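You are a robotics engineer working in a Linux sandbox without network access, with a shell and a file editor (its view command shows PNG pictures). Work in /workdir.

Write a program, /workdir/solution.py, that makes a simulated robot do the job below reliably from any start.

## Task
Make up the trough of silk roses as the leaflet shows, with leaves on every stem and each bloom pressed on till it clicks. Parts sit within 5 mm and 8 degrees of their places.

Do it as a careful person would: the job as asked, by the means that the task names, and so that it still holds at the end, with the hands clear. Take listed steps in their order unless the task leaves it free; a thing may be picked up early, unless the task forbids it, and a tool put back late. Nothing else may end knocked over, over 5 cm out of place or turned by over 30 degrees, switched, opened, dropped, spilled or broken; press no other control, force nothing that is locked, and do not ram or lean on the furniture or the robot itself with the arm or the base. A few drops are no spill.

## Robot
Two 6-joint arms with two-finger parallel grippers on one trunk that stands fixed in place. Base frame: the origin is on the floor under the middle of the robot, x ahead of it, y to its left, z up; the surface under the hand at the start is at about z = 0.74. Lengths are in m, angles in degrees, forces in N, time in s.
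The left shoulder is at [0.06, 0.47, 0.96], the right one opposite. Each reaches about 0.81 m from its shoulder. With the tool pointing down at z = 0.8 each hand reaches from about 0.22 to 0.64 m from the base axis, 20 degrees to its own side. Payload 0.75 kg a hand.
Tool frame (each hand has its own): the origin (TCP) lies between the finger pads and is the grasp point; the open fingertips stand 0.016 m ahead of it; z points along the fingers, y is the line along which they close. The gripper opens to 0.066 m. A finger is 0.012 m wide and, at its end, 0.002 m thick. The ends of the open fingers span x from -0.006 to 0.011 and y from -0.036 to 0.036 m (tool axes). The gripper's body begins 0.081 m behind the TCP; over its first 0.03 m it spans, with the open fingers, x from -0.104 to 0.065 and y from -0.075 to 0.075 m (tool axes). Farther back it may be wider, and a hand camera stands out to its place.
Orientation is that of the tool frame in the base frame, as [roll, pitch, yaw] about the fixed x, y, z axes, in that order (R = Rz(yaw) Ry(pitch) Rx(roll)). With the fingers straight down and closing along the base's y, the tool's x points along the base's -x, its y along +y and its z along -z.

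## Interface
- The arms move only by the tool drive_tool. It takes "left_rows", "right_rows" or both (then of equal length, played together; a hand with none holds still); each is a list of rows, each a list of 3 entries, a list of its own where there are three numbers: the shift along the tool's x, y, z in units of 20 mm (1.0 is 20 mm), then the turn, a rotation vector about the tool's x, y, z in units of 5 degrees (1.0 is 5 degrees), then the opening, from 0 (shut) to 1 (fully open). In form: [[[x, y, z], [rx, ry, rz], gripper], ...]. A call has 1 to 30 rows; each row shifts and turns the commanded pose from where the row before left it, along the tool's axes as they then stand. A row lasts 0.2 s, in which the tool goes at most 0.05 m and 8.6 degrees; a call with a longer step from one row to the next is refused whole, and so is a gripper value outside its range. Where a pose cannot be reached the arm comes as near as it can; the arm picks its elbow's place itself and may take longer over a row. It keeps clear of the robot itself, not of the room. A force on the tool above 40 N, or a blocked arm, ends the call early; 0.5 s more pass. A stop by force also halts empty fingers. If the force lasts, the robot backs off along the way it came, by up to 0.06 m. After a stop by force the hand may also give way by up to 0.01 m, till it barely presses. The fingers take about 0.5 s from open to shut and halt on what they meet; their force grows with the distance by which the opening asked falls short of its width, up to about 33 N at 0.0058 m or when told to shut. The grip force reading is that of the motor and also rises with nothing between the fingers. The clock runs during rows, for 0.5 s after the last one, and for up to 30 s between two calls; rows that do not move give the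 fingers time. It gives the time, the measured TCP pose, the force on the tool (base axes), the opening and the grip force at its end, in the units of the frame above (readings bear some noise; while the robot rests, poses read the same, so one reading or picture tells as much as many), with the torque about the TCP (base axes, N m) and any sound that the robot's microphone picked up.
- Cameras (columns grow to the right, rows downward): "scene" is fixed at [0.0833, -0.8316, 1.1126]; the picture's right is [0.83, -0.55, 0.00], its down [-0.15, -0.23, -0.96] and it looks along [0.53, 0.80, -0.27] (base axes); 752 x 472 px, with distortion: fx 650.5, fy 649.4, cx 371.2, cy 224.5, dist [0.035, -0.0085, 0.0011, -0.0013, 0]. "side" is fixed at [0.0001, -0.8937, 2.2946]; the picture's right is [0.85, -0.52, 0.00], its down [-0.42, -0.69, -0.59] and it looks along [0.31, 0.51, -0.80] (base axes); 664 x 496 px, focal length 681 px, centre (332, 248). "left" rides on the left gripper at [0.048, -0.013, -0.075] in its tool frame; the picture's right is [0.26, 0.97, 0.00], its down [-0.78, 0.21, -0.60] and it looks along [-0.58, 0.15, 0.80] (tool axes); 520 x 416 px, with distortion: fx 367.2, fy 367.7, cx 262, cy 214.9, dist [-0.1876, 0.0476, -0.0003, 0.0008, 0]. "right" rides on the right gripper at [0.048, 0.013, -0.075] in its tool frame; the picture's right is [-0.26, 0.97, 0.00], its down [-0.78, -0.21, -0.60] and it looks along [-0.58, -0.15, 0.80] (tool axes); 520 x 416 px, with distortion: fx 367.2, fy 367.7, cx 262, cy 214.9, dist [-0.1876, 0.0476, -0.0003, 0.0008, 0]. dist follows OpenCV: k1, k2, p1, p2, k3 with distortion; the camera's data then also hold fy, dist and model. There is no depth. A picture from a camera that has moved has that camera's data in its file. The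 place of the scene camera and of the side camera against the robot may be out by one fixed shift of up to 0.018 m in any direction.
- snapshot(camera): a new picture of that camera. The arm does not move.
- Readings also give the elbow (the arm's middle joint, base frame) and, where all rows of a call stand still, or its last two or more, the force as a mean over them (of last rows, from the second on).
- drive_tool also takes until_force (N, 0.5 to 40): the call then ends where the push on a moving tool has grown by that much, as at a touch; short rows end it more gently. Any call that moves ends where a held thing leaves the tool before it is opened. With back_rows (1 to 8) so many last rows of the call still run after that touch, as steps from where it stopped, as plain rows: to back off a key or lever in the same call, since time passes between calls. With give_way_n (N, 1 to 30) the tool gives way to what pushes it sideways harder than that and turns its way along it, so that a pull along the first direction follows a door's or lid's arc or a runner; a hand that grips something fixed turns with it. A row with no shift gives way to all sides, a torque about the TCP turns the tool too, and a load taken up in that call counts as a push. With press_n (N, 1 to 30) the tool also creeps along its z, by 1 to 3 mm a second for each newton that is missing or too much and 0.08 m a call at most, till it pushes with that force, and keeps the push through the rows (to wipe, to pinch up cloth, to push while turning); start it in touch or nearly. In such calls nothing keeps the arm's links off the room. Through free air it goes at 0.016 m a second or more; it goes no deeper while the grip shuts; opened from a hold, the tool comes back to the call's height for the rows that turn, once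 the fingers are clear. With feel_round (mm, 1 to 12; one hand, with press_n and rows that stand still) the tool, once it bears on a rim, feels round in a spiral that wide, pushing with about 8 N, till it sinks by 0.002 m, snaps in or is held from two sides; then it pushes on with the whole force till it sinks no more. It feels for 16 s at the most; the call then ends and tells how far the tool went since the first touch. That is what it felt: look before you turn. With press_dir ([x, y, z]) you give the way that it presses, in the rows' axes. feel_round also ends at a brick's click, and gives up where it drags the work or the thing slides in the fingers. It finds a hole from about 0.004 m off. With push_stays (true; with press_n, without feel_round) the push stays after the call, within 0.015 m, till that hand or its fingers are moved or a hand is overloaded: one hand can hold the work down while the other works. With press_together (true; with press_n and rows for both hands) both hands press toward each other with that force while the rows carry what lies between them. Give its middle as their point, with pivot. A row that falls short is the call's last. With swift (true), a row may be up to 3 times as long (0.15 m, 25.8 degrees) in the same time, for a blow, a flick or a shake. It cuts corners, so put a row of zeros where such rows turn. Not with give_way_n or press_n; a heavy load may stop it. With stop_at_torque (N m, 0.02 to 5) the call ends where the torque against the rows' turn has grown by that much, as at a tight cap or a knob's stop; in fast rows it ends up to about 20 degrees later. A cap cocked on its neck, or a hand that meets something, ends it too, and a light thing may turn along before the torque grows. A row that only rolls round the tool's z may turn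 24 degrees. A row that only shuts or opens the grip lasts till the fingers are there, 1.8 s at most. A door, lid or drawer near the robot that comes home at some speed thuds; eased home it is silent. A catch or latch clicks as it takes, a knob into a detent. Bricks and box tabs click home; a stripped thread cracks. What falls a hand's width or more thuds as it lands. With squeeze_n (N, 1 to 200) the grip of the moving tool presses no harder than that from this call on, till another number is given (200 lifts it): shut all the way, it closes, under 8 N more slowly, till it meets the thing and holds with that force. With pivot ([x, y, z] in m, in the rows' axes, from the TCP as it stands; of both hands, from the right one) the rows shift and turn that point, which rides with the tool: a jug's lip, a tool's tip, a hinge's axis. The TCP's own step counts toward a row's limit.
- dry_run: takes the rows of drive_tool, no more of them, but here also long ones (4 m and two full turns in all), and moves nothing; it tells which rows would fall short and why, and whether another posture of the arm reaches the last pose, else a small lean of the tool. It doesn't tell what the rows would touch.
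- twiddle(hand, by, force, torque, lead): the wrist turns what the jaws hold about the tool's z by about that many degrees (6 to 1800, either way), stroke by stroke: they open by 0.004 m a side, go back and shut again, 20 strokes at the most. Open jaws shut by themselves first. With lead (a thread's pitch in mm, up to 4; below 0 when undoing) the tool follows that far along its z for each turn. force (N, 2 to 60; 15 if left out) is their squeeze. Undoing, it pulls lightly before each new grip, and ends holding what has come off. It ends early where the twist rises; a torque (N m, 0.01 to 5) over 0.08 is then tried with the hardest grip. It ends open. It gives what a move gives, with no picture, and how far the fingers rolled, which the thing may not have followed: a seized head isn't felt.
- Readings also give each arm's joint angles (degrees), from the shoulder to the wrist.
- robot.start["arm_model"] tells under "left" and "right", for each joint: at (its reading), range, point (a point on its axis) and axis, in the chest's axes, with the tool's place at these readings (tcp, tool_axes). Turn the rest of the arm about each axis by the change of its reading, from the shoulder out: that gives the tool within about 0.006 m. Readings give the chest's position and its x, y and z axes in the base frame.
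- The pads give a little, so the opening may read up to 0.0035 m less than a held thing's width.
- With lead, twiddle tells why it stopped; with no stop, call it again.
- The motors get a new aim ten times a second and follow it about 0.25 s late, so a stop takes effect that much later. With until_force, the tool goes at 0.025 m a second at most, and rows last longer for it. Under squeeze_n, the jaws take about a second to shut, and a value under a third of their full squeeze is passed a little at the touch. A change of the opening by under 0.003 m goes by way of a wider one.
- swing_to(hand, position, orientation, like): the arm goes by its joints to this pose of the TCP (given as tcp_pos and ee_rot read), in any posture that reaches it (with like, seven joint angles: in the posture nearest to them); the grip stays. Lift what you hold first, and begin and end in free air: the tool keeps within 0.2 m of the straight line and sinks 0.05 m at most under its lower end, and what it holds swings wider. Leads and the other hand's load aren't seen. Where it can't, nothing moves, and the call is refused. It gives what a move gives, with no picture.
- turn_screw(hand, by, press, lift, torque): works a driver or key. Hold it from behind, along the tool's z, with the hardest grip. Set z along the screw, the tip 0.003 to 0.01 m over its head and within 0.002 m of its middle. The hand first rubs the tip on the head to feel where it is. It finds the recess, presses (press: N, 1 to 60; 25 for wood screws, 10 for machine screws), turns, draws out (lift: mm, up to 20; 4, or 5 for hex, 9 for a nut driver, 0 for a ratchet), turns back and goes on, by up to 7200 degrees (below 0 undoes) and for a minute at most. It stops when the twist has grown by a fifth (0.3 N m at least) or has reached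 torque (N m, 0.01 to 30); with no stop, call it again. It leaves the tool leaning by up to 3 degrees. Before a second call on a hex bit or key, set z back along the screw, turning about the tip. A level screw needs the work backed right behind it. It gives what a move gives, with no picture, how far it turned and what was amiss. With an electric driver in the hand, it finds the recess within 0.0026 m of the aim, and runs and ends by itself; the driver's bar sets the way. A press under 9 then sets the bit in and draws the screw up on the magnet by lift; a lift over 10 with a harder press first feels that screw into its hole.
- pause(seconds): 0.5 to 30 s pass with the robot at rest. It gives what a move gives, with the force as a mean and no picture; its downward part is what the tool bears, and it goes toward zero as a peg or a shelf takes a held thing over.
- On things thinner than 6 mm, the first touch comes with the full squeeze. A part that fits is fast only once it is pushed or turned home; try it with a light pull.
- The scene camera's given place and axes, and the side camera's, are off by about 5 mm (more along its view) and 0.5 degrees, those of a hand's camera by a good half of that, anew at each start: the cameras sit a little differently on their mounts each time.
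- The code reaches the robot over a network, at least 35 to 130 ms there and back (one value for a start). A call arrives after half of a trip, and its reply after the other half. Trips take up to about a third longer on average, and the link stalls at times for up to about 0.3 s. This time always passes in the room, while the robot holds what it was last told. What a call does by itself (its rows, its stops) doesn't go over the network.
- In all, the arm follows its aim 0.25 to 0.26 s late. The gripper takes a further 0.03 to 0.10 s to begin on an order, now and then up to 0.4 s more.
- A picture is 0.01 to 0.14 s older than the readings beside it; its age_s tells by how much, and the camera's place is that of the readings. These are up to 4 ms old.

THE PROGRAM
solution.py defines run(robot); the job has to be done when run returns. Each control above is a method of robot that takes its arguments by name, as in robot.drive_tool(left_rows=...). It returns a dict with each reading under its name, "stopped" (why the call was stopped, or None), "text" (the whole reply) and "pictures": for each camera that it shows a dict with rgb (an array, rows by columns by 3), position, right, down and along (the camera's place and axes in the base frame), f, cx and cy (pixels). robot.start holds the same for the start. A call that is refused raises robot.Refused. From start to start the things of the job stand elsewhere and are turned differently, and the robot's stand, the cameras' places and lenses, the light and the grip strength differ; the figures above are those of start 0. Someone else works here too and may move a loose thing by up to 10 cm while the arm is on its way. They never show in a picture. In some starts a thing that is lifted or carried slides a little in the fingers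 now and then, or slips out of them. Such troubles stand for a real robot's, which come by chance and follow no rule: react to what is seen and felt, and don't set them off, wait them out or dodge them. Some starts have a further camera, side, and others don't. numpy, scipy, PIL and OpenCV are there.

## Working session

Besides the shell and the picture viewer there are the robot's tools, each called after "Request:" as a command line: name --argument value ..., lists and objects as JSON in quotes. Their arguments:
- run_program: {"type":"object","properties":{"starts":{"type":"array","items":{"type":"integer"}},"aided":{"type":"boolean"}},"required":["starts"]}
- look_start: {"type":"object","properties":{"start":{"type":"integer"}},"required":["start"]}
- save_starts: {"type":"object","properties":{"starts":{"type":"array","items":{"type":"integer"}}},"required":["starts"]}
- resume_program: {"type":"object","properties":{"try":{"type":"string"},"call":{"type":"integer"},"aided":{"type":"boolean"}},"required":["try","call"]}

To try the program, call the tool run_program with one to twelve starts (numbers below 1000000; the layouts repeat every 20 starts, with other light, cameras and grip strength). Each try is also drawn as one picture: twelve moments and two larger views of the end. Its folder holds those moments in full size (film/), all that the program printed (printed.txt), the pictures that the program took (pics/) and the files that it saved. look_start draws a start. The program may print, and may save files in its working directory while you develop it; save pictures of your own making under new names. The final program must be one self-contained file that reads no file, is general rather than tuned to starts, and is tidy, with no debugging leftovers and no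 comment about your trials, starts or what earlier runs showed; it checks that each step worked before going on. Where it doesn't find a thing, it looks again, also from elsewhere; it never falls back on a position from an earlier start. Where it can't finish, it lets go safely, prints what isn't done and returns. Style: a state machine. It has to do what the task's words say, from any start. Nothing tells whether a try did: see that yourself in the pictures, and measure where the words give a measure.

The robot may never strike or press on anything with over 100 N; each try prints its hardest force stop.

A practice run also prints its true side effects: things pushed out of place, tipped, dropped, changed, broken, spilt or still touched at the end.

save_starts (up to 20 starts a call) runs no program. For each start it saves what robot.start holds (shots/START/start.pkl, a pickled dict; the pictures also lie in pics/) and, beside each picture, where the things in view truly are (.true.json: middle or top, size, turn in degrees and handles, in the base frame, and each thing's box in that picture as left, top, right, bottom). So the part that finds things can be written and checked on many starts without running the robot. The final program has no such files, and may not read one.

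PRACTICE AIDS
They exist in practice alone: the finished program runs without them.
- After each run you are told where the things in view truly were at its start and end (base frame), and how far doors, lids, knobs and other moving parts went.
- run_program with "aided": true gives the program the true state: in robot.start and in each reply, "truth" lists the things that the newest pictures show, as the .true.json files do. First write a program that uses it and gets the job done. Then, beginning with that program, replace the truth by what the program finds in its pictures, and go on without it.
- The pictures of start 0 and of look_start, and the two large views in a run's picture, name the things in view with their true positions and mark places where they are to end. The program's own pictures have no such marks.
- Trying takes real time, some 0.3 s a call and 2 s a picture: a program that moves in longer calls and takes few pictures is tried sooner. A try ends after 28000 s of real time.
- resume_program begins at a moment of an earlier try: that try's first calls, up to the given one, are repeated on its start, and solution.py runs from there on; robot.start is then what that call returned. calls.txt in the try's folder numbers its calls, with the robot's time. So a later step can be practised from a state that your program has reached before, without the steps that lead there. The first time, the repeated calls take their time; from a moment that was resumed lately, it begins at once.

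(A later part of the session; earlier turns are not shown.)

```bash
cd /workdir && cat src/h_plan.py src/g_rig.py
```

```text
# ---------------------------------------------------------------- planning

# Where along a part the fingers take it (below 0: from its top), with which point of the pads, the tool's
# dips against the part in order of liking, the opening to come with, the widths that mean a hold, and the squeeze.
Grip = namedtuple("Grip", "height point dips opening widths squeeze")
SHAFT = Grip(0.076, (0.002, 0, 0.004), (22, 30, 14, 38), 0.026, (0.0012, 0.008), 200)
NECK = SHAFT._replace(height=-0.025)
HUB = Grip(0.016, (0.004, 0, 0.009), (42, 36, 50, 60), 0.03, (0.007, 0.016), 18)
PETALS = Grip(0.036, (0, 0, 0), (50, 42, 58, 35, 66), OPEN, (0.038, 0.057), 20)
CALYX = Grip(0.0025, (0.004, 0, 0.009), (-12, -20), 0.026, (0.007, 0.015), 25)
GENTLE = CALYX._replace(opening=0.032, squeeze=2)
# For each kind: the grip that fits it in place, and the two grips of a handover.
GRIPS = {"stem": (SHAFT, NECK, SHAFT), "whorl": (HUB, None, None), "bloom": (PETALS, PETALS, CALYX)}
# How far a part sinks from where it meets its seat until it is home.
TRAVEL = {"stem": HOLE_DEPTH, "whorl": COLLAR_BELOW_TOP, "bloom": PIN_LENGTH}
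HOVER, BACK_OFF, HOLDER_OPENING, ARMS_APART = 0.035, 0.055, 0.056, 0.01
REST = np.array([15, -20, 110, 0, 65, 0]) * DEG

Choice = namedtuple("Choice", "cost what postures")
NO_CHOICE = Choice(np.inf, None, None)


def hold_of(part, grip, dip):
    """A part's base and axis in the frame of a tool that grips it."""
    axis = -np.array([np.cos(dip * DEG), 0, np.sin(dip * DEG)])
    return np.array(grip.point) - grip.height % part.length * axis, axis


def tool_for(hold, base, axis, spin):
    """The tool's pose that has a held part at a place, with the fingers turned by `spin` about the part."""
    R = upright_frame(axis) @ rot(UP * spin * DEG) @ frame(hold[1], UP).T
    return base - R @ hold[0], R


def row_frame(holes):
    return holes.mean(0), frame(UP, holes[0] - holes[5])


def on_row(hold, holes):
    """The pose of a tool that is given in the frame of a row of holes."""
    middle, R = row_frame(holes)
    return middle + R @ hold[0], R @ hold[1]


def raised(pose, height):
    return pose[0] + height * UP, pose[1]


def backed(pose, distance=BACK_OFF):
    return pose[0] - distance * pose[1][:, 2], pose[1]


def lookout(part, pose):
    """The pose from which a hand sees a part just before it takes it."""
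    return raised(backed(pose), 0.022 if part.kind == "whorl" else 0)


class Scene:
    """What is known to be on the table."""

    def __init__(self, board):
        self.board = board
        self.trough = self.holes = None
        self.parts, self.stands = [], np.zeros((0, 4))

    def fitted(self, kind, slot):
        return next((part for part in self.parts if (part.kind, part.slot) == (kind, slot)), None)

    def mouth(self, kind, slot):
        """Where a part's base meets its seat."""
        if kind == "stem":
            return self.holes[slot]
        stem = self.fitted("stem", slot)
        return stem.base + stem.length * stem.axis

    def thread(self, slot):
        """Put the whorl and the bloom of a slot where they sit on its stem."""
        stem = self.fitted("stem", slot)
        for kind in ("whorl", "bloom"):
            if (part := self.fitted(kind, slot)) is not None:
                part.put(stem.base + (stem.length - TRAVEL[kind]) * stem.axis, stem.axis)

    def lean(self, slot):
        """Where the middle of a bloom is from its place, seen from above."""
        base, axis = self.fitted("bloom", slot).line()
        return (base + BLOOM_HEIGHT / 2 * axis - self.trough[slot]) * [1, 1, 0]

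    def plumb(self, slot):
        """The line along which a stem is let go: between its foot and its place, as the holder has play in the trough."""
        stem = self.fitted("stem", slot)
        return self.holes[slot] if stem is None else (stem.base + HOLE_DEPTH / 2 * stem.axis + self.trough[slot]) / 2

    def note_stands(self):
        """The racks under the stems and the pegs under the blooms."""
        stems = [part.base for part in self.parts if (part.kind, part.slot) == ("stem", None)]
        racks = [[*(a + b) / 2 + 0.012 * UP, 0.028] for a in stems for b in stems if np.linalg.norm(a - b) < 0.085]
        pegs = [[*part.base - 0.002 * UP, 0.012] for part in self.parts if (part.kind, part.slot) == ("bloom", None)]
        self.stands = np.unique(np.vstack([self.stands, *racks, *pegs]).round(3), axis=0)

    def balls(self, skip=()):
        skipped = {id(thing) for thing in skip}
        found = [self.stands] + [part.balls() for part in self.parts if part.arm is None and id(part) not in skipped]
        for holes, half, top, radius in ((self.trough, (0.188, 0.034), -0.017, 0.014), (self.holes, (0.175, 0.02), 0, 0.012)):
            if holes is not None and id(holes) not in skipped:
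                x, y = (np.linspace(radius - h, h - radius, int(h / 0.009) + 1) for h in half)
                cells = np.vstack([grid(x, y, top - z).reshape(-1, 3) for z in (0.8 * radius, 0.036)])
                found.append(placed(np.c_[cells, np.full(len(cells), radius)], *row_frame(holes)))
        return np.vstack(found)


class Planner:
    """Chooses postures and ways that keep the arms clear of everything."""

    def __init__(self, rig, scene):
        self.rig, self.scene = rig, scene

    def load(self, arm):
        return [ball for part in self.scene.parts if part.arm is arm for ball in part.balls()]

    def other_arm(self, hand):
        arm = self.rig.arms[OTHER[hand]]
        return arm.balls(arm.q, arm.width, self.load(arm))

    def gaps(self, balls, obstacles):
        nearest = (cdist(balls[:, :3], obstacles[:, :3]) - obstacles[:, 3]).min(1)
        return np.minimum(nearest, balls[:, 2] - self.scene.board) - balls[:, 3]

    def room(self, hand):
        """How near a hand and its load are to anything else."""
        arm = self.rig.arms[hand]
        return self.gaps(arm.balls(arm.q, arm.width, self.load(arm)), np.vstack([self.scene.balls(), self.other_arm(hand)])).min()

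    def rate(self, arm, poses, width, obstacles):
        """What it costs to work through some poses, and the postures for them."""
        postures, best = [arm.postures(*pose) for pose in poses], (np.inf, None)
        for first in postures[0] if all(postures) else []:
            way = np.array([min(some, key=lambda q: np.abs(q - first).max()) for some in postures])
            elbow, twist, wrist = np.abs(way + arm.error[ZERO])[:, 2:5].T / DEG
            cost = ((max(0, 26 - wrist.min()) / 10) ** 2 + (twist.max() / 130) ** 4 + (max(0, 50 - elbow.min()) / 14) ** 2
                    + np.abs(first - arm.q).max() / 6)
            if cost < best[0] and wrist.min() > 8 and np.ptp(way, axis=0).max() < 60 * DEG:
                gaps = np.min([self.gaps(arm.balls(q, width), obstacles) for q in way], 0)
                if gaps.min() > -0.003:
                    best = min(best, (cost + 3 * np.exp(-gaps / 0.004).sum(), way), key=lambda b: b[0])
        return best

    def best(self, hand, options, width, obstacles):
        """The best of some (cost, what, poses)."""
        best = NO_CHOICE
        for cost, what, poses in sorted(options, key=lambda option: option[0]):
            if cost >= best.cost:
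                break
            extra, postures = self.rate(self.rig.arms[hand], poses, width, obstacles)
            if cost + extra < best.cost:
                best = Choice(cost + extra, what, postures)
        return best

    def spins(self, hand, place):
        ahead = self.rig.arms[hand].azimuth(place)
        return [((turn / 70) ** 2, ahead + turn) for turn in range(-70, 71, 7)]

    def holder_grip(self, hand):
        """Where a hand takes its end of the holder, in the holder's frame."""
        scene, options = self.scene, []
        for offset in (0.15, 0.135, 0.12, 0.1):
            for dip in (60, 66, 72, 80):
                hold = np.array([SIDE[hand] * offset, 0, 0.002]), tool_axes(90 + 90 * SIDE[hand], dip)
                start, end = on_row(hold, scene.holes), on_row(hold, scene.trough)
                options.append((8 * (0.15 - offset) + (dip - 60) / 30, hold, [raised(start, 0.07), start, raised(end, 0.055), end]))
        return self.best(hand, options, HOLDER_OPENING, scene.balls([scene.holes, scene.trough]))

    def pick(self, hand, part, grip, dip):
        """How to turn the hand to take a part from where it is."""
        spins = self.spins(hand, part.base) if part.axis[2] > 0.9 else [(abs(s) / 20, s) for s in range(-45, 46, 15)]
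        grasps = [(cost, spin, tool_for(hold_of(part, grip, dip), part.base, part.axis, spin)) for cost, spin in spins]
        options = [(cost, spin, [lookout(part, pose), backed(pose, 0.025), pose, raised(pose, 0.05)])
                   for cost, spin, pose in grasps]
        return self.best(hand, options, grip.opening, self.scene.balls([part]))

    def fit(self, hand, kind, slot, grip, hold):
        """How to turn the hand to put a held part on its seat."""
        mouth, options = self.scene.mouth(kind, slot), []
        for cost, spin in self.spins(hand, mouth):
            pose = tool_for(hold, mouth, UP, spin)
            home = raised(pose, -TRAVEL[kind])
            options.append((cost, spin, [raised(pose, HOVER), pose, home, backed(home, 0.025), backed(home)]))
        return self.best(hand, options, grip.opening, self.scene.balls([self.scene.fitted("stem", slot)]))

    def fetch(self, parts, slot):
        """Which part to take for a seat, with which hand, grip, dip and spin, and whether to hand it over."""
        kind, best = parts[0].kind, NO_CHOICE
        direct, giving, taking = GRIPS[kind]
        ways = [(k / 3 + self.fit(hand, kind, slot, direct, hold_of(parts[0], direct, dip)).cost, hand, direct, dip, False)
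                for hand in HANDS for k, dip in enumerate(direct.dips)]
        for hand in HANDS if giving else ():
            onward = 4 + self.fit(OTHER[hand], kind, slot, taking, hold_of(parts[0], taking, taking.dips[0])).cost
            ways += [(onward + k / 4, hand, giving, dip, True) for k, dip in enumerate(giving.dips)]
        for cost, hand, grip, dip, passing in sorted(ways, key=lambda way: way[0]):
            for part in parts if cost < best.cost else ():
                pick = self.pick(hand, part, grip, dip)
                if cost + pick.cost < best.cost:
                    best = Choice(cost + pick.cost, (part, hand, grip, dip, pick.what, passing), pick.postures)
        return best

    def meeting(self, part, slot):
        """Where the holding hand offers a part, and the dip and spin with which the other takes it."""
        giver, grip, best = part.arm, GRIPS[part.kind][2], NO_CHOICE
        taker, obstacles = OTHER[giver.hand], self.scene.balls()
        dips = [(k / 4 + self.fit(taker, part.kind, slot, grip, hold_of(part, grip, dip)).cost, dip)
                for k, dip in enumerate(grip.dips)]
        height = self.scene.board + (0.11 if part.kind == "stem" else 0.2)
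        for place in ([0.42, 0, height], [0.38, 0, height], [0.42, 0, height + 0.05]):
            for spin in SIDE[taker] * np.array([70, 85]):
                cost, postures = self.rate(giver, [tool_for((part.base, part.axis), place, UP, spin)], OPEN, obstacles)
                if cost < best.cost:
                    grasps = [(dip_cost, (dip, -spin), tool_for(hold_of(part, grip, dip), place, UP, -spin))
                              for dip_cost, dip in dips]
                    take = self.best(taker, [(c, what, [backed(pose), pose]) for c, what, pose in grasps], grip.opening,
                                     np.vstack([obstacles, giver.balls(postures[0], giver.width)]))
                    if cost + take.cost < best.cost:
                        best = Choice(cost + take.cost, (*take.what, take.postures), postures)
        return best

    def parking(self, part):
        """Where and how the held part can be put down on the board."""
        hand, obstacles, options = part.arm.hand, self.scene.balls(), []
        for place in grid(np.array([0.46, 0.4]), SIDE[hand] * np.arange(0.4, -0.1, -0.06), self.scene.board).reshape(-1, 3):
            for axis in (heading(90), heading(-90), UP):
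                base = place + (0.001 if axis is UP else 0.026 if part.kind == "bloom" else 0.012) * UP
                if gap(placed(part.shape, base, upright_frame(axis)), obstacles) > 0.01:
                    pose = tool_for((part.base, part.axis), base, axis, part.arm.azimuth(place) if axis is UP else 0)
                    options.append((3 * ((axis is UP) != (part.kind == "whorl")), pose, [raised(pose, 0.05), pose, backed(pose)]))
        return self.best(hand, options, part.grip.opening, obstacles)

    def outlook(self, hand, target, elevation, bearings=(), slot=None, keep_off=()):
        """A posture whose camera has a free view of a target (in a slot), best at right angles to some bearings."""
        arm, options = self.rig.arms[hand], []
        other = np.vstack([self.other_arm(hand), np.reshape(keep_off, (-1, 4))])
        greens = np.reshape([ball for part in self.scene.parts if part.arm is None and (slot is None or part.slot != slot)
                             for ball in part.balls()] + [[9, 9, 9, 0]], (-1, 4))
        screens = np.vstack([greens, other[np.linalg.norm(other[:, :3] - target, axis=1) > 0.04]])
        for azimuth in arm.azimuth(target) + np.arange(-64, 65, 8):
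            for distance, tilt in ((0.18, 28), (0.22, 28), (0.2, 40), (0.26, 28)):
                R = tool_axes(azimuth, elevation + tilt)
                p = target - distance * tool_axes(azimuth, elevation)[:, 2] - R @ (arm.mount[0] * [1, 0, 1])
                sight = unit(target - p - R @ arm.mount[0])
                before = gap(chain_of_balls(target - 0.02 * sight, target - 0.12 * sight, 0, 0.008), screens)
                behind = gap(chain_of_balls(target, target + 0.16 * sight, 0, 0.008), greens)
                cost = (8 * (distance - 0.18) + 8 * np.exp(-max(before, 0) / 0.007) + 3 * np.exp(-max(behind, 0) / 0.01)
                        + sum(4 * np.cos((azimuth - taken) * DEG) ** 4 for taken in bearings))
                options.append((cost, None, [(p, R)]))
        return self.best(hand, options, OPEN, np.vstack([self.scene.balls(), other + [0, 0, 0, ARMS_APART + 0.003]]))

    def route(self, hand, goal):
        """Postures to pass on a safe way to a goal, or None."""
        arm = self.rig.arms[hand]
        width, load = max(arm.width, arm.grip * OPEN), self.load(arm)
        obstacles = np.vstack([self.scene.balls(), self.other_arm(hand)])
        ends = [(arm.pose(q)[0], self.gaps(arm.balls(q, width, load), obstacles).min()) for q in (arm.q, goal)]
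        legs = {}

        def slack(a, b):
            """Room to spare along a leg; near the ends of the way less room is asked."""
            key = (a.tobytes(), b.tobytes())
            if key not in legs:
                legs[key] = np.inf
                for q in np.linspace(a, b, int(np.abs(b - a) @ [0.7, 0.7, 0.5, 0.15, 0.3, 0.1] / 0.02) + 2):
                    asked = min(0.022, *(room + 0.15 * np.linalg.norm(arm.pose(q)[0] - p) for p, room in ends)) - 0.003
                    legs[key] = min(legs[key], self.gaps(arm.balls(q, width, load), obstacles).min() - asked)
                    if legs[key] < 0:
                        break
            return legs[key]

        def asides(q):
            p, R = arm.pose(q)
            back = -heading(bearing(R[:, 2]))
            shifts = ((0.06, 0), (0.04, 0.07), (0.13, 0.03), (0, 0.08), (0.12, 0.12), (0.2, 0.06))
            reached = (arm.postures(p + up * UP + out * back, R) for up, out in shifts)
            nearest = (min(some, key=lambda r: np.abs(r - q).max()) for some in reached if some)
            return [[]] + [[r] for r in nearest if abs(r[4]) > STRETCHED]

        def length(way):
            return sum(np.abs(b - a) @ [1, 1, 0.7, 0.15, 0.3, 0.1] + 0.2 for a, b in zip(way, way[1:]))

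        ways = [corners([arm.q, *first, *middle, *last, goal])
                for first in asides(arm.q) for last in asides(goal) for middle in ([], [REST])]
        for way in sorted(ways, key=length):
            if min(room for _, room in ends[1:]) > -0.002 and all(slack(a, b) >= 0 for a, b in zip(way, way[1:])):
                return way
        return None

    def travel(self, hand, postures):
        """Go to the first of the postures for some work; the other arm, if it is empty, makes room for way and work."""
        if postures is None:
            raise Trouble(f"no posture of the {hand} arm fits")
        way, other = self.route(hand, postures[0]), OTHER[hand]
        room = min(gap(self.rig.arms[hand].balls(q, OPEN), self.other_arm(hand)) for q in postures)
        if (way is None or room < ARMS_APART) and not self.load(self.rig.arms[other]):
            if (aside := self.route(other, REST)) is not None:
                self.rig.follow(other, aside)
                way = self.route(hand, postures[0])
        if way is None:
            raise Trouble(f"no free way for the {hand} arm")
        self.rig.follow(hand, way)


# ---------------------------------------------------------------- motion

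FAST, SLOW = 0.04, 0.008    # m a row
STRETCHED = 7 * DEG


def eased(length):
    """Shares of a way that is `length` full rows long, starting and ending gently."""
    n = int(np.ceil(length))
    ramp = 2 if length > 3 else 1 if length > 0.5 else 0
    k = np.arange(max(n, 1) + ramp)
    speed = np.minimum(np.minimum(k + 1, k[::-1] + 1), ramp + 1)
    return np.cumsum(speed) / speed.sum()


def corners(way):
    """The postures of a way by the joints, with a short leg of its own wherever the wrist passes its stretched pose."""
    found = [way[0]]
    for a, b in zip(way, way[1:]):
        if a[4] * b[4] < 0:
            middle = a + (b - a) * a[4] / (a[4] - b[4])
            found += [np.r_[middle[:4], np.sign(q[4]) * STRETCHED, middle[5]] for q in (a, b)]
        found.append(b)
    return found


class Trouble(Exception):
    """A step did not go as planned."""


class Rig:
    """Both arms and their cameras."""

    def __init__(self, robot):
        self.robot = robot
        self.arms = {hand: Arm(robot.start, hand) for hand in HANDS}
        self.sounds = []

    def take(self, reply):
        for arm in self.arms.values():
            arm.read(reply)
        return self.listen(reply)

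    def listen(self, reply):
        self.sounds += [line for line in reply["text"].split("\n") if line.startswith("heard")]
        return reply

    def heard(self, *words):
        return any(word in sound for sound in self.sounds for word in words)

    def look(self, hand):
        return View(self.arms[hand], self.listen(self.robot.snapshot(camera=hand))["pictures"][hand])

    def anchor(self, hand, q=None):
        """Rows are steps from the commanded pose; a swing, on the spot if need be, makes that pose known."""
        arm = self.arms[hand]
        q = arm.q if q is None else q
        command = q + arm.lead(q, np.zeros(6))
        p, R = arm.chain(command)[:2]
        angles = Rotation.from_matrix(R).as_euler("xyz", degrees=True)
        self.take(self.robot.swing_to(hand=hand, position=p.tolist(), orientation=angles.tolist(),
                                      like=np.insert(q / DEG, 2, 0).tolist()))
        arm.aim(command)

    def sweep(self, hand, goal, q=None):
        """Postures on the way by the joints to another posture."""
        arm = self.arms[hand]
        q = arm.q if q is None else q
        poses = [arm.chain(q + share * (goal - q))[:2] for share in np.linspace(0, 1, 7)]
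        rows = sum(max(np.linalg.norm(b[0] - a[0]) / FAST, np.linalg.norm(rotvec(a[1].T @ b[1])) / (7 * DEG))
                   for a, b in zip(poses, poses[1:]))
        return [q + share * (goal - q) for share in eased(rows)]

    def send(self, commands, **options):
        """Drive through joint commands, splitting steps that are too long for a row."""
        count = max(map(len, commands.values()))
        rows = {hand: [] for hand in commands}
        for k in range(count):
            steps = {h: (self.arms[h].command, c[min(k, len(c) - 1)]) for h, c in commands.items()}
            parts = 1
            for hand, (_, goal) in steps.items():
                (p0, R0), (p, R) = self.arms[hand].commanded, self.arms[hand].chain(goal)[:2]
                need = max(np.linalg.norm(p - p0) / 0.048, np.linalg.norm(rotvec(R0.T @ R)) / (8.2 * DEG))
                parts = max(parts, int(np.ceil(need)))
            for hand, (first, goal) in steps.items():
                rows[hand] += self.arms[hand].rows(np.linspace(first, goal, parts + 1)[1:])
        for k in range(0, len(rows[hand]), 30):
            reply = self.take(self.robot.drive_tool(**{h + "_rows": r[k:k + 30] for h, r in rows.items()}, **options))
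            if reply["stopped"] or "out of reach" in reply["text"]:
                for hand in commands:
                    self.arms[hand].aim(self.arms[hand].q)
                raise Trouble(reply["stopped"] or "out of reach")

    def play(self, paths, free=True, wrist=True):
        """Follow lists of postures, then leave each command in the middle of its joint's friction."""
        commands, senses, before = {}, {}, {}
        for hand, postures in paths.items():
            arm = self.arms[hand]
            led, senses[hand] = arm.commands(postures)
            commands[hand] = np.array(led + [led[-1], led[-1], postures[-1] + arm.lead(postures[-1], np.zeros(6))])
            if not wrist:
                commands[hand][:, 3:] = arm.command[3:]
            before[hand] = arm.q
        self.send(commands)
        if free:
            for hand in paths:
                self.arms[hand].learn(before[hand], commands[hand][-2], senses[hand])

    def move(self, speed=FAST, free=True, **ways):
        """Go straight from pose to pose; two hands keep in step."""
        paths = {hand: [self.arms[hand].q] for hand in ways}
        for goals in zip(*ways.values()):
            starts = [self.arms[hand].pose(paths[hand][-1]) for hand in ways]
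            legs = [(p - p0, rotvec(R0.T @ R)) for (p0, R0), (p, R) in zip(starts, goals)]
            for share in eased((np.linalg.norm(legs, axis=2) / [speed, 7 * DEG]).max()):
                for hand, (p0, R0), (shift, turn) in zip(ways, starts, legs):
                    q, short = self.arms[hand].solve(p0 + share * shift, R0 @ rot(share * turn), paths[hand][-1])
                    if short > 0.002:
                        raise Trouble(f"the {hand} arm can't reach {np.round(p0 + shift, 3)}")
                    paths[hand].append(q)
        self.play({hand: path[1:] for hand, path in paths.items()}, free)

    def inch(self, speed, free, point, **poses):
        """Bring a point of each tool to where some poses near by have it. The wrist sticks and slips, so it stays still."""
        paths = {}
        for hand, pose in poses.items():
            arm = self.arms[hand]
            start, goal = (p + R @ point for p, R in (arm.pose(), pose))
            shares = eased(np.linalg.norm(goal - start) / speed)
            paths[hand] = [arm.shifted(point, start + share * (goal - start)) for share in shares]
        self.play(paths, free, wrist=False)

    def follow(self, hand, way):
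        """Go by the joints through the corners of a way. Rows can't pass the stretched wrist; a swing can."""
        path = []
        for a, b in zip(way, way[1:]):
            if a[4] * b[4] > 0:
                path += self.sweep(hand, b, a)
            else:
                if path:
                    self.play({hand: path})
                path = []
                self.anchor(hand, b)
        self.play({hand: path})
        if np.abs(self.arms[hand].q - way[-1]).max() > 20 * DEG:
            self.anchor(hand, way[-1])

    def home_in(self, tolerance, point, **poses):
        """Inch on until a point of each tool is really where some poses have it."""
        for _ in range(3):
            now = {hand: self.arms[hand].pose() for hand in poses}
            misses = [now[hand][0] - p + (now[hand][1] - R) @ point for hand, (p, R) in poses.items()]
            if np.linalg.norm(np.multiply(misses, [1, 1, 0.5]), axis=1).max() < tolerance:
                break
            self.inch(SLOW, True, point, **poses)
            tolerance *= 1.25

    def settle(self, tolerance, point=np.zeros(3), **poses):
        self.move(SLOW, **{hand: [pose] for hand, pose in poses.items()})
        self.home_in(tolerance, point, **poses)

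    def open(self, squeeze=None, rows=2, **widths):
        for hand, width in widths.items():
            self.arms[hand].grip = float(np.clip(width / OPEN, 0, 1))
        options = {} if squeeze is None else {"squeeze_n": squeeze}
        self.send({hand: [self.arms[hand].command] * rows for hand in widths}, **options)
```

```bash
cd /workdir && cat src/e_find.py
```

```text
# ---------------------------------------------------------------- parts

def ring_of_balls(radius, z, size):
    return np.array([[*(radius * heading(a) + z * UP), size] for a in range(0, 360, 40)])


def upright_frame(axis):
    """A part's own axes; for a lying part, x points down."""
    return frame(axis, heading(0) if abs(axis[2]) > 0.9 else -UP)


class Part:
    """A stem, whorl or bloom, by the middle of its lower end and its axis; in the tool's frame while held."""

    def __init__(self, kind, sort, base, axis=UP):
        self.kind, self.sort, self.base, self.axis = kind, sort, base, axis
        self.arm = self.grip = self.slot = None
        if kind == "stem":
            self.length = STEM_LENGTH[sort]
            self.shape = chain_of_balls(0.003 * UP, (self.length - 0.003) * UP, 0.004, 0.006)
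            self.rod = (STEM_RADIUS, 0.004, self.length - PIN_LENGTH)
        elif kind == "whorl":
            self.length = WHORL_HEIGHT
            self.shape = np.vstack([ring_of_balls(0.02, 0.003, 0.006), [0, 0, 0.01, 0.008]])
            self.rod = (HUB_RADIUS, 0.009, 0.0175)
        else:
            self.length = BLOOM_HEIGHT
            self.shape = np.vstack([ring_of_balls(0.016, 0.029, 0.01), [0, 0, 0.029, 0.012], [0, 0, 0.008, 0.008]])
            self.rod = (CALYX_RADIUS, 0.001, 0.011)

    def __str__(self):
        return f"{self.sort} {self.kind}"

    def line(self):
        if self.arm is None:
            return self.base, self.axis
        p, R = self.arm.pose()
        return p + R @ self.base, R @ self.axis

    def put(self, base, axis):
        p, R = (np.zeros(3), np.eye(3)) if self.arm is None else self.arm.pose()
        self.base, self.axis = R.T @ (base - p), R.T @ unit(axis)

    def change_hands(self, arm, grip=None):
        line = self.line()
        self.arm, self.grip = arm, grip
        self.put(*line)

    def balls(self):
        return placed(self.shape, self.base, upright_frame(self.axis))


# ---------------------------------------------------------------- measuring a part that is about where expected

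STEP = 0.0004    # m a cell, across a rod


def rod_evidence(patch, radius):
    """How much each cell looks like the middle of a green rod: an edge on both sides, green between."""
    patch = cv2.GaussianBlur(patch, (0, 0), 0.8)
    edge = np.abs(np.gradient(np.sqrt(patch + 4), axis=1)).max(-1)
    edge = edge / (edge + 0.25)
    cells, rows = np.arange(patch.shape[1], dtype=np.float32), np.arange(len(patch), dtype=np.float32)
    left, right = (cv2.remap(edge, *np.meshgrid(cells + np.float32(s * radius / STEP), rows), cv2.INTER_LINEAR)
                   for s in (-1, 1))
    return np.sqrt(left * right) * cv2.blur(greenness(patch), (int(1.4 * radius / STEP) | 1, 1))


def find_rod(view, low, high, radius, reach, lean):
    """The line of a rod near a guess as a view sees it: its ends, the way across, the score, and the stretch in sight."""
    length = np.linalg.norm(high - low)
    slants = int(lean * length / 2 / STEP) + 1
    margin = int(radius / STEP) + slants + 3
    side, n = unit(cross(high - low, view.p - low)), int(reach / STEP) + margin
    line = np.linspace(low, high, int(length / 0.001) + 2)
    evidence = rod_evidence(view.sample(line[:, None] + np.outer(np.arange(-n, n + 1) * STEP, side)), radius)
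    rows, cells = evidence.shape
    score = np.array([cv2.warpAffine(evidence, np.float32([[1, 2 * k / (rows - 1), -k], [0, 1, 0]]), (cells, rows),
                                     flags=cv2.INTER_LINEAR | cv2.WARP_INVERSE_MAP).mean(0)
                      for k in range(-slants, slants + 1)])[:, margin:-margin]
    best = peak(np.pad(score, ((1, 1), (0, 0)), constant_values=0))
    if best is None:
        return low, high, side, 0.0, None
    slant, offset = best - [slants + 1, n - margin]
    shares = np.linspace(0, 1, rows)
    weight = at_pixels(evidence, np.c_[n + offset + slant * (2 * shares - 1), np.arange(rows)]) ** 2 + 1e-6
    middle = np.average(shares, weights=weight)
    half = np.sqrt(3 * np.average((shares - middle) ** 2, weights=weight))
    return (low + (offset - slant) * STEP * side, high + (offset + slant) * STEP * side, side, score.max(),
            np.clip([middle - half, middle + half], 0, 1))


def find_end(view, end, outward, radius, reach):
    """Where a green rod ends, near a guess on its line; None where that can't be seen."""
    sight = unit(end - view.p)
    side = unit(cross(outward, sight))
    along = np.arange(-reach - 0.004, reach + 0.004, STEP)
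    flanks = np.array([-1, 1]) * max(radius - 0.0017, 0.0003)
    points = end + along[:, None, None] * outward + np.outer(flanks, side)
    green, clear = view.sample(points, view.green).min(1), view.sample(points, view.clear).mean(1)
    step = np.convolve(green, np.repeat([-0.1, 0.1], 10), "valid")
    k = step.argmax() + 10
    if step.max() < 0.6 or clear[k + 6:k + 12].sum() < 3:
        return None
    face = np.sqrt(radius ** 2 - flanks[0] ** 2) / np.tan(np.arccos(abs(sight @ outward)))
    return end + (along[k] - STEP / 2 - face) * outward


def sight_part(view, part, rod, reach, lean, end=None):
    """What a view of one rod of a part tells of its line: (height on it, point seen, direction measured, its error)."""
    base, axis = part.line()
    radius, first, last = rod
    low, high, side, score, stretch = find_rod(view, base + first * axis, base + last * axis, radius, reach, lean)
    if score < (0.2 if last - first > 0.03 else 0.3):
        return []
    error = 0.0002 + 0.001 * np.linalg.norm(view.p - base) * (1 if radius <= STEM_RADIUS else 2)
    found = [(first + share * (last - first), low + share * (high - low), side, error) for share in stretch]
    if end is not None:
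        height, outward = (part.length, axis) if end == "top" else (0, -axis)
        guess = base + height * axis
        guess = guess + side * ((low + (high - low) * np.clip((height - first) / (last - first), *stretch) - guess) @ side)
        point = find_end(view, guess, outward, 0.0016 if part.kind == "stem" else radius, 0.008)
        if point is not None:
            point += outward * (0.0015 if (part.kind, end) == ("stem", "base") else 0)    # the foot's point is too thin to show
            found.append((height, point, unit(cross(side, point - view.p)), 2 * error))
    return found


def adjust_part(part, sightings, pivot, shift, tilt):
    """Move a part's line to agree with sightings; it may shift (at a height) and tilt by about the given amounts."""
    if not sightings:
        return
    base, axis = part.line()
    R = np.eye(3) if part.arm is None else part.arm.pose()[1]
    A = np.array([np.r_[way @ R, (height - pivot) * way @ R] / error for height, _, way, error in sightings])
    b = np.array([(point - base - height * axis) @ way / error for height, point, way, error in sightings])
    prior = np.diag(np.r_[shift, tilt] ** -2.0)
    prior[3:, 3:] += 1e8 * np.outer(axis @ R, axis @ R)
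    change = np.zeros(6)
    for scale in (100, 6, 3, 3):
        trust = 1 / (1 + ((b - A @ change) / scale) ** 2)
        change = np.linalg.solve((A.T * trust) @ A + prior, (A.T * trust) @ b)
    turned = unit(axis + R @ change[3:])
    part.put(base + R @ change[:3] + pivot * (axis - turned), turned)


def calyx_outline(axis, sight):
    """Points on the outline of a bloom's green foot, from the middle of its base, and the outline's normals there."""
    side = unit(cross(axis, sight))
    ahead, slope = cross(side, axis), axis @ sight
    points, normals = [], []
    for across in np.linspace(-0.9, 0.9, 9):
        radial = across * side + np.copysign(np.sqrt(1 - across ** 2), slope) * ahead
        points.append(CALYX_RADIUS * radial)
        normals.append(radial * abs(slope) - axis * abs(radial @ sight))
    for height in np.r_[0.0015:0.01:0.0013, 0.0115:0.0155:0.0009]:
        flare = SEPAL_FLARE * (height > CALYX_HEIGHT)
        deep = flare * slope / (ahead @ sight)
        for way in (-1, 1) if abs(deep) < 1 else ():
            radial = way * np.sqrt(1 - deep ** 2) * side + deep * ahead
            points.append(height * axis + (CALYX_RADIUS + flare * (height - CALYX_HEIGHT)) * radial)
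            normals.append(radial - flare * axis)
    return np.array(points), unit(normals)


def sight_calyx(view, bloom, reach):
    """What the outline of a bloom's green foot, or any part of it, tells of its line; in the form of sight_part."""
    base, axis = bloom.line()
    sight = unit(base + 0.007 * axis - view.p)
    side = unit(cross(axis, sight))
    up = cross(sight, side)
    points, normals = calyx_outline(axis, sight)
    tone, green = np.sqrt(cv2.GaussianBlur(view.rgb, (0, 0), 0.6).max(2)), cv2.dilate(view.green, np.ones((5, 5)))

    def evidence(places):
        inner, outer, beyond = (view.sample(places + s * normals, tone) for s in (-0.0005, 0.0005, 0.001))
        edge = np.maximum(outer - inner, 0)
        return (edge / (edge + 1.5) * np.clip(beyond - 8, 0, 1) * view.sample(places - 0.001 * normals, green)
                * (1 - 0.7 * view.sample(places + 0.001 * normals, view.green)))

    steps, probes = np.arange(-reach, reach, STEP), np.linspace(-0.001, 0.001, 11)
    shifts = (steps[:, None, None] * side + steps[:, None] * up).reshape(-1, 1, 3)
    score = evidence(base + shifts + points).sum(1) * np.exp(-(shifts[:, 0] ** 2).sum(1) / 0.016 ** 2)
    base = base + shifts[score.argmax(), 0]
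    profile = evidence(base + points + probes[:, None, None] * normals)
    weight = np.where(profile.max(0) > 0.3, profile.max(0), 0)
    if weight.sum() < 2.5:
        return []
    offsets, heights = probes @ profile ** 6 / ((profile ** 6).sum(0) + 1e-12), points @ axis
    middle = np.average(heights, weights=weight * (normals @ side) ** 2 + 1e-9)
    A = np.c_[normals @ side, normals @ side * (heights - middle), normals @ up] / 0.0005
    cov = np.linalg.inv((A.T * weight) @ A + np.diag(np.array([0.01, 0.3, 0.01]) ** -2))
    (aside, slant, rise), errors = cov @ (A.T * weight) @ offsets / 0.0005, np.sqrt(np.diag(cov))
    centre, half = base + middle * axis + aside * side + rise * up, min(errors[0] / errors[1], 0.008)
    return [(middle, centre, up, errors[2] + 0.001),
            *((middle + s, centre + s * (axis + slant * side), side, 1.4 * errors[0]) for s in (-half, half))]


def adjust_row(views, holes, spread):
    """The holder's six holes, from the eyelets seen near a guess that is good to about `spread`."""
    A, b = [], []
    for view in views:
        for ring in find_rings(view, "eyelet", holes[:, 2].mean(), holes.mean(0), 0.175):
            k = np.linalg.norm(holes - ring, axis=1).argmin()
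            if np.linalg.norm(holes[k] - ring) < 0.022:
                error = 0.0002 + 0.0015 * np.linalg.norm(ring - view.p)
                for way in frame(unit(ring - view.p), UP).T[:2]:
                    A.append(np.r_[(1 - k / 5) * way, k / 5 * way] / error)
                    b.append((ring - holes[k]) @ way / error)
    if not A:
        return holes, 0
    A, b, along = np.array(A), np.array(b), unit(holes[5] - holes[0])
    prior = np.diag(np.tile(spread, 2) ** -2.0) + 1e8 * np.outer(np.r_[along, -along], np.r_[along, -along])
    change = np.zeros(6)
    for scale in (100, 5, 2, 2):
        trust = 1 / (1 + ((b - A @ change) / scale) ** 2)
        change = np.linalg.solve((A.T * trust) @ A + prior, (A.T * trust) @ b)
    holes = holes + np.linspace(change[:3], change[3:], 6)
    return row_of_holes(holes.mean(0), holes[0] - holes[5]), len(b) // 2


def sight_rose(stem, hole, views, crowned):
    """Measure how a stem stands near a hole; gives how many views showed its upper end, or the bloom's calyx there."""
    top = stem.length
    head = (CALYX_RADIUS, top - PIN_LENGTH, top) if crowned else (PIN_RADIUS, top - 0.009, top - 0.002)
    rods = [(STEM_RADIUS, HOLE_DEPTH + 0.003, top - 0.05), (STEM_RADIUS, top - 0.024, top - 0.011), head]
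    stem.put(hole - HOLE_DEPTH * UP, UP)
    for reach, lean in ((0.011, 0.045), (0.0025, 0.015)):
        seen = [[sight_part(view, stem, rod, reach, lean, "top" if rod is head and not crowned else None) for rod in rods]
                for view in views]
        stem.put(hole - HOLE_DEPTH * UP, UP)
        if not any(map(any, seen)):
            return 0
        adjust_part(stem, [sight for some in seen for rod in some for sight in rod], HOLE_DEPTH / 2, [0.0015, 0.0015, 0.001], [0.025] * 3)
    return sum(bool(neck or head) for _, neck, head in seen)


def row_of_holes(middle, along):
    """Six holes, the leftmost first."""
    return middle + np.outer(np.arange(2.5, -3, -1) * HOLE_PITCH, unit(along) * np.sign(along[1]))


# ---------------------------------------------------------------- finding things anywhere on the table

def blend(views, points, image="rgb", elevations=(-90, 90)):
    """The mean of what the views show at some points, and how many of them see each point."""
    total, count = 0, 0
    low, high = np.sin(np.array(elevations) * DEG)
    for view in views:
        distance = np.linalg.norm(points - view.p, axis=-1)
        steep = (view.p[2] - points[..., 2]) / distance
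        u = view.project(points).astype(np.float32)
        shown, clear = (cv2.remap(getattr(view, name), u[..., 0], u[..., 1], cv2.INTER_LINEAR)
                        for name in (image, "clear"))
        seen = np.float32((clear > 0.99) & (steep >= low) & (steep <= high) & (distance < 0.6))
        total, count = total + (shown.T * seen.T).T, count + seen
    return (total.T / np.maximum(count, 1).T).T, count


def summits(score, floor, apart):
    cells = np.argwhere((score > floor) & (score == maximum_filter(score, apart)))
    found = []
    for cell in sorted(cells, key=lambda c: -score[tuple(c)]):
        if all(np.abs(cell - other).max() > apart / 2 for other in found):
            found.append(cell)
    return [tuple(cell) for cell in found]


def table_grid(z, step):
    return grid(np.arange(0.28, 0.8, step), np.arange(-0.6, 0.6, step), z)


def clusters(points, radius):
    groups = []
    for point in points:
        near = [g for g in groups if np.linalg.norm(np.mean(g, 0) - point) < radius]
        near[0].append(point) if near else groups.append([point])
    return [(np.median(g, 0), len(g)) for g in sorted(groups, key=len, reverse=True)]


def find_trough(views, board):
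    """The holes as they will lie once the holder is in the trough: a light rim around a dark hollow."""
    def template(angle, step, size):
        cells = grid(*(np.arange(-n, n + 1) * step for n in size), 0) @ rot(UP * angle * DEG)
        beyond = np.abs(cells[..., :2]) - np.array(TROUGH_MOUTH) / 2
        weight = np.where(beyond.argmax(-1) == 0, 4, 1)
        rim, hollow = (weight * np.clip((0.004 - np.abs(beyond.max(-1) - at)) / step + 0.5, 0, 1) for at in (0.004, -0.004))
        return np.float32(rim / rim.sum() - hollow / hollow.sum())

    def brightness(points):
        image, count = blend(views, points, elevations=(33, 90))
        return np.float32(np.log(np.where(count > 1, image[..., 0], 130) + 20)), greenness(image)

    points = table_grid(board + TROUGH_HEIGHT, 0.003)
    grey, green = brightness(points)
    plain = 1 - cv2.dilate(np.float32(cv2.blur(green, (7, 7)) > 0.8), np.ones((5, 5)))
    scores = {a: cv2.filter2D(grey, -1, template(a, 0.003, (63, 63))) * plain for a in np.arange(0, 180, 1.5)}
    angle = max(scores, key=lambda a: scores[a].max())
    middle = points[np.unravel_index(scores[angle].argmax(), grey.shape)]
    for _ in range(2):
        R = rot(UP * angle * DEG)
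        grey = brightness(middle + grid(np.arange(-200, 201) * 0.001, np.arange(-40, 41) * 0.001, 0) @ R.T)[0]
        turns = np.arange(-1.5, 1.6, 0.25)
        score = np.array([cv2.matchTemplate(grey, template(a, 0.001, (192, 34)), cv2.TM_CCORR) for a in turns])
        k, i, _ = np.unravel_index(score.argmax(), score.shape)
        shift, turn = peak(score[k]), peak(score[:, i])
        if shift is None or turn is None or score.max() < 0.15:
            return None
        middle = middle + R @ np.r_[(shift - [8, 6]) * 0.001, 0]
        angle += turns[0] + 0.25 * turn[0]
    return row_of_holes(middle + (TROUGH_FLOOR + HOLDER_HEIGHT - TROUGH_HEIGHT) * UP, heading(angle))


def find_holder(views, z):
    """The holder's holes, taken to lie at height z."""
    rings = [c for c, _ in clusters([c for view in views for c in find_rings(view, "eyelet", z)], 0.008)]
    rows = [row_of_holes((a + b) / 2, a - b) for a in rings for b in rings
            if abs(np.linalg.norm(a - b) - 5 * HOLE_PITCH) < 0.01]
    rows = [row for row in rows if (cdist(row, rings).min(1) < 0.006).sum() >= 4]
    return adjust_row(views, rows[0], [0.005, 0.005, 0.001])[0] if rows else None


def find_whorls(views, board):
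    """Whorls that lie right side up."""
    hubs = clusters([c for view in views for c in find_rings(view, "hub", board + WHORL_HEIGHT)], 0.008)
    return [Part("whorl", "leaf", hub - WHORL_HEIGHT * UP) for hub, count in hubs if count > 1]


def stand_up(part, views):
    """Refine where a stem stands in its rack or a bloom on its peg; gives how many views saw it."""
    rod = (STEM_RADIUS, 0.05, part.rod[2]) if part.kind == "stem" else (CALYX_RADIUS, 0.001, 0.005)
    seen = [sight_part(view, part, rod, 0.005, 0.03) for view in views if np.linalg.norm(view.p - part.base) < 0.45]
    adjust_part(part, sum(seen, []), part.rod[2], [0.004, 0.004, 1e-5], [1e-4] * 3)
    return sum(map(bool, seen))


def find_stems(views, board):
    """Stems that stand in their racks: columns that are green from every side."""
    points = table_grid(board + RACK_FLOOR, 0.002)
    layers = [blend(views, points + height * UP, "green") for height in (0.085, 0.105, 0.125)]
    found = []
    for cell in summits(cv2.blur(np.mean([green * (count > 2) for green, count in layers], 0), (2, 2)), 0.45, 9):
        stem = Part("stem", "short", points[cell])
        if stand_up(stem, views) > 1:
            heights = np.arange(0.05, 0.23, 0.001)
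            green, count = blend(views, stem.base + heights[None, :, None] * UP, "green")
            length = heights[np.cumsum((green[0] - 0.6) * count[0]).argmax()]
            found += [Part("stem", sort, stem.base) for sort, full in STEM_LENGTH.items()
                      if abs(full - 0.003 - length) < 0.013 and green[0, heights < length].mean() > 0.8]
    return found


def petal_colour(rgb):
    ratio = (rgb[1] + 5) / (rgb[0] + 5)
    return "red" if ratio < 0.33 else "pink" if ratio < 0.74 else "cream"


def find_blooms(views, board):
    """Blooms that stand on their pegs: a small green calyx, and over it a disc of a hue of its own."""
    points = table_grid(board + PEG_HEIGHT + 0.005, 0.002)
    green, count = blend(views, points, "green", (8, 42))
    green *= count > 2
    around = np.array([heading(a) for a in range(0, 360, 15)]) * np.array([0.006, 0.012, 0.019, 0.03])[:, None, None]
    found = []
    for cell in summits(cv2.blur(green, (3, 3)) - 2 * cv2.blur(green, (21, 21)), 0.33, 15):
        bloom = Part("bloom", None, points[cell] - 0.005 * UP)
        rgb = blend(views, bloom.base + 0.029 * UP + around, elevations=(15, 90))[0]
        hue = np.diff(np.log(rgb + 10))
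        contrast = np.linalg.norm(hue[:3].mean(0) - hue[3], axis=-1)
        if np.percentile(contrast, 25) > 0.037 and greenness(rgb[:3]).mean() < 0.15:
            stand_up(bloom, views)
            bloom.sort = petal_colour(rgb[:2].mean((0, 1)))
            found.append(bloom)
    return found


def find_parts(views, board):
    """Stems, whorls and blooms; where two finds share a place, the plainer kind counts."""
    found = []
    for find in (find_stems, find_whorls, find_blooms):
        found += [part for part in find(views, board)
                  if part.kind != "bloom" or all(np.linalg.norm(part.base - other.base) > 0.045 for other in found)]
    return found
```

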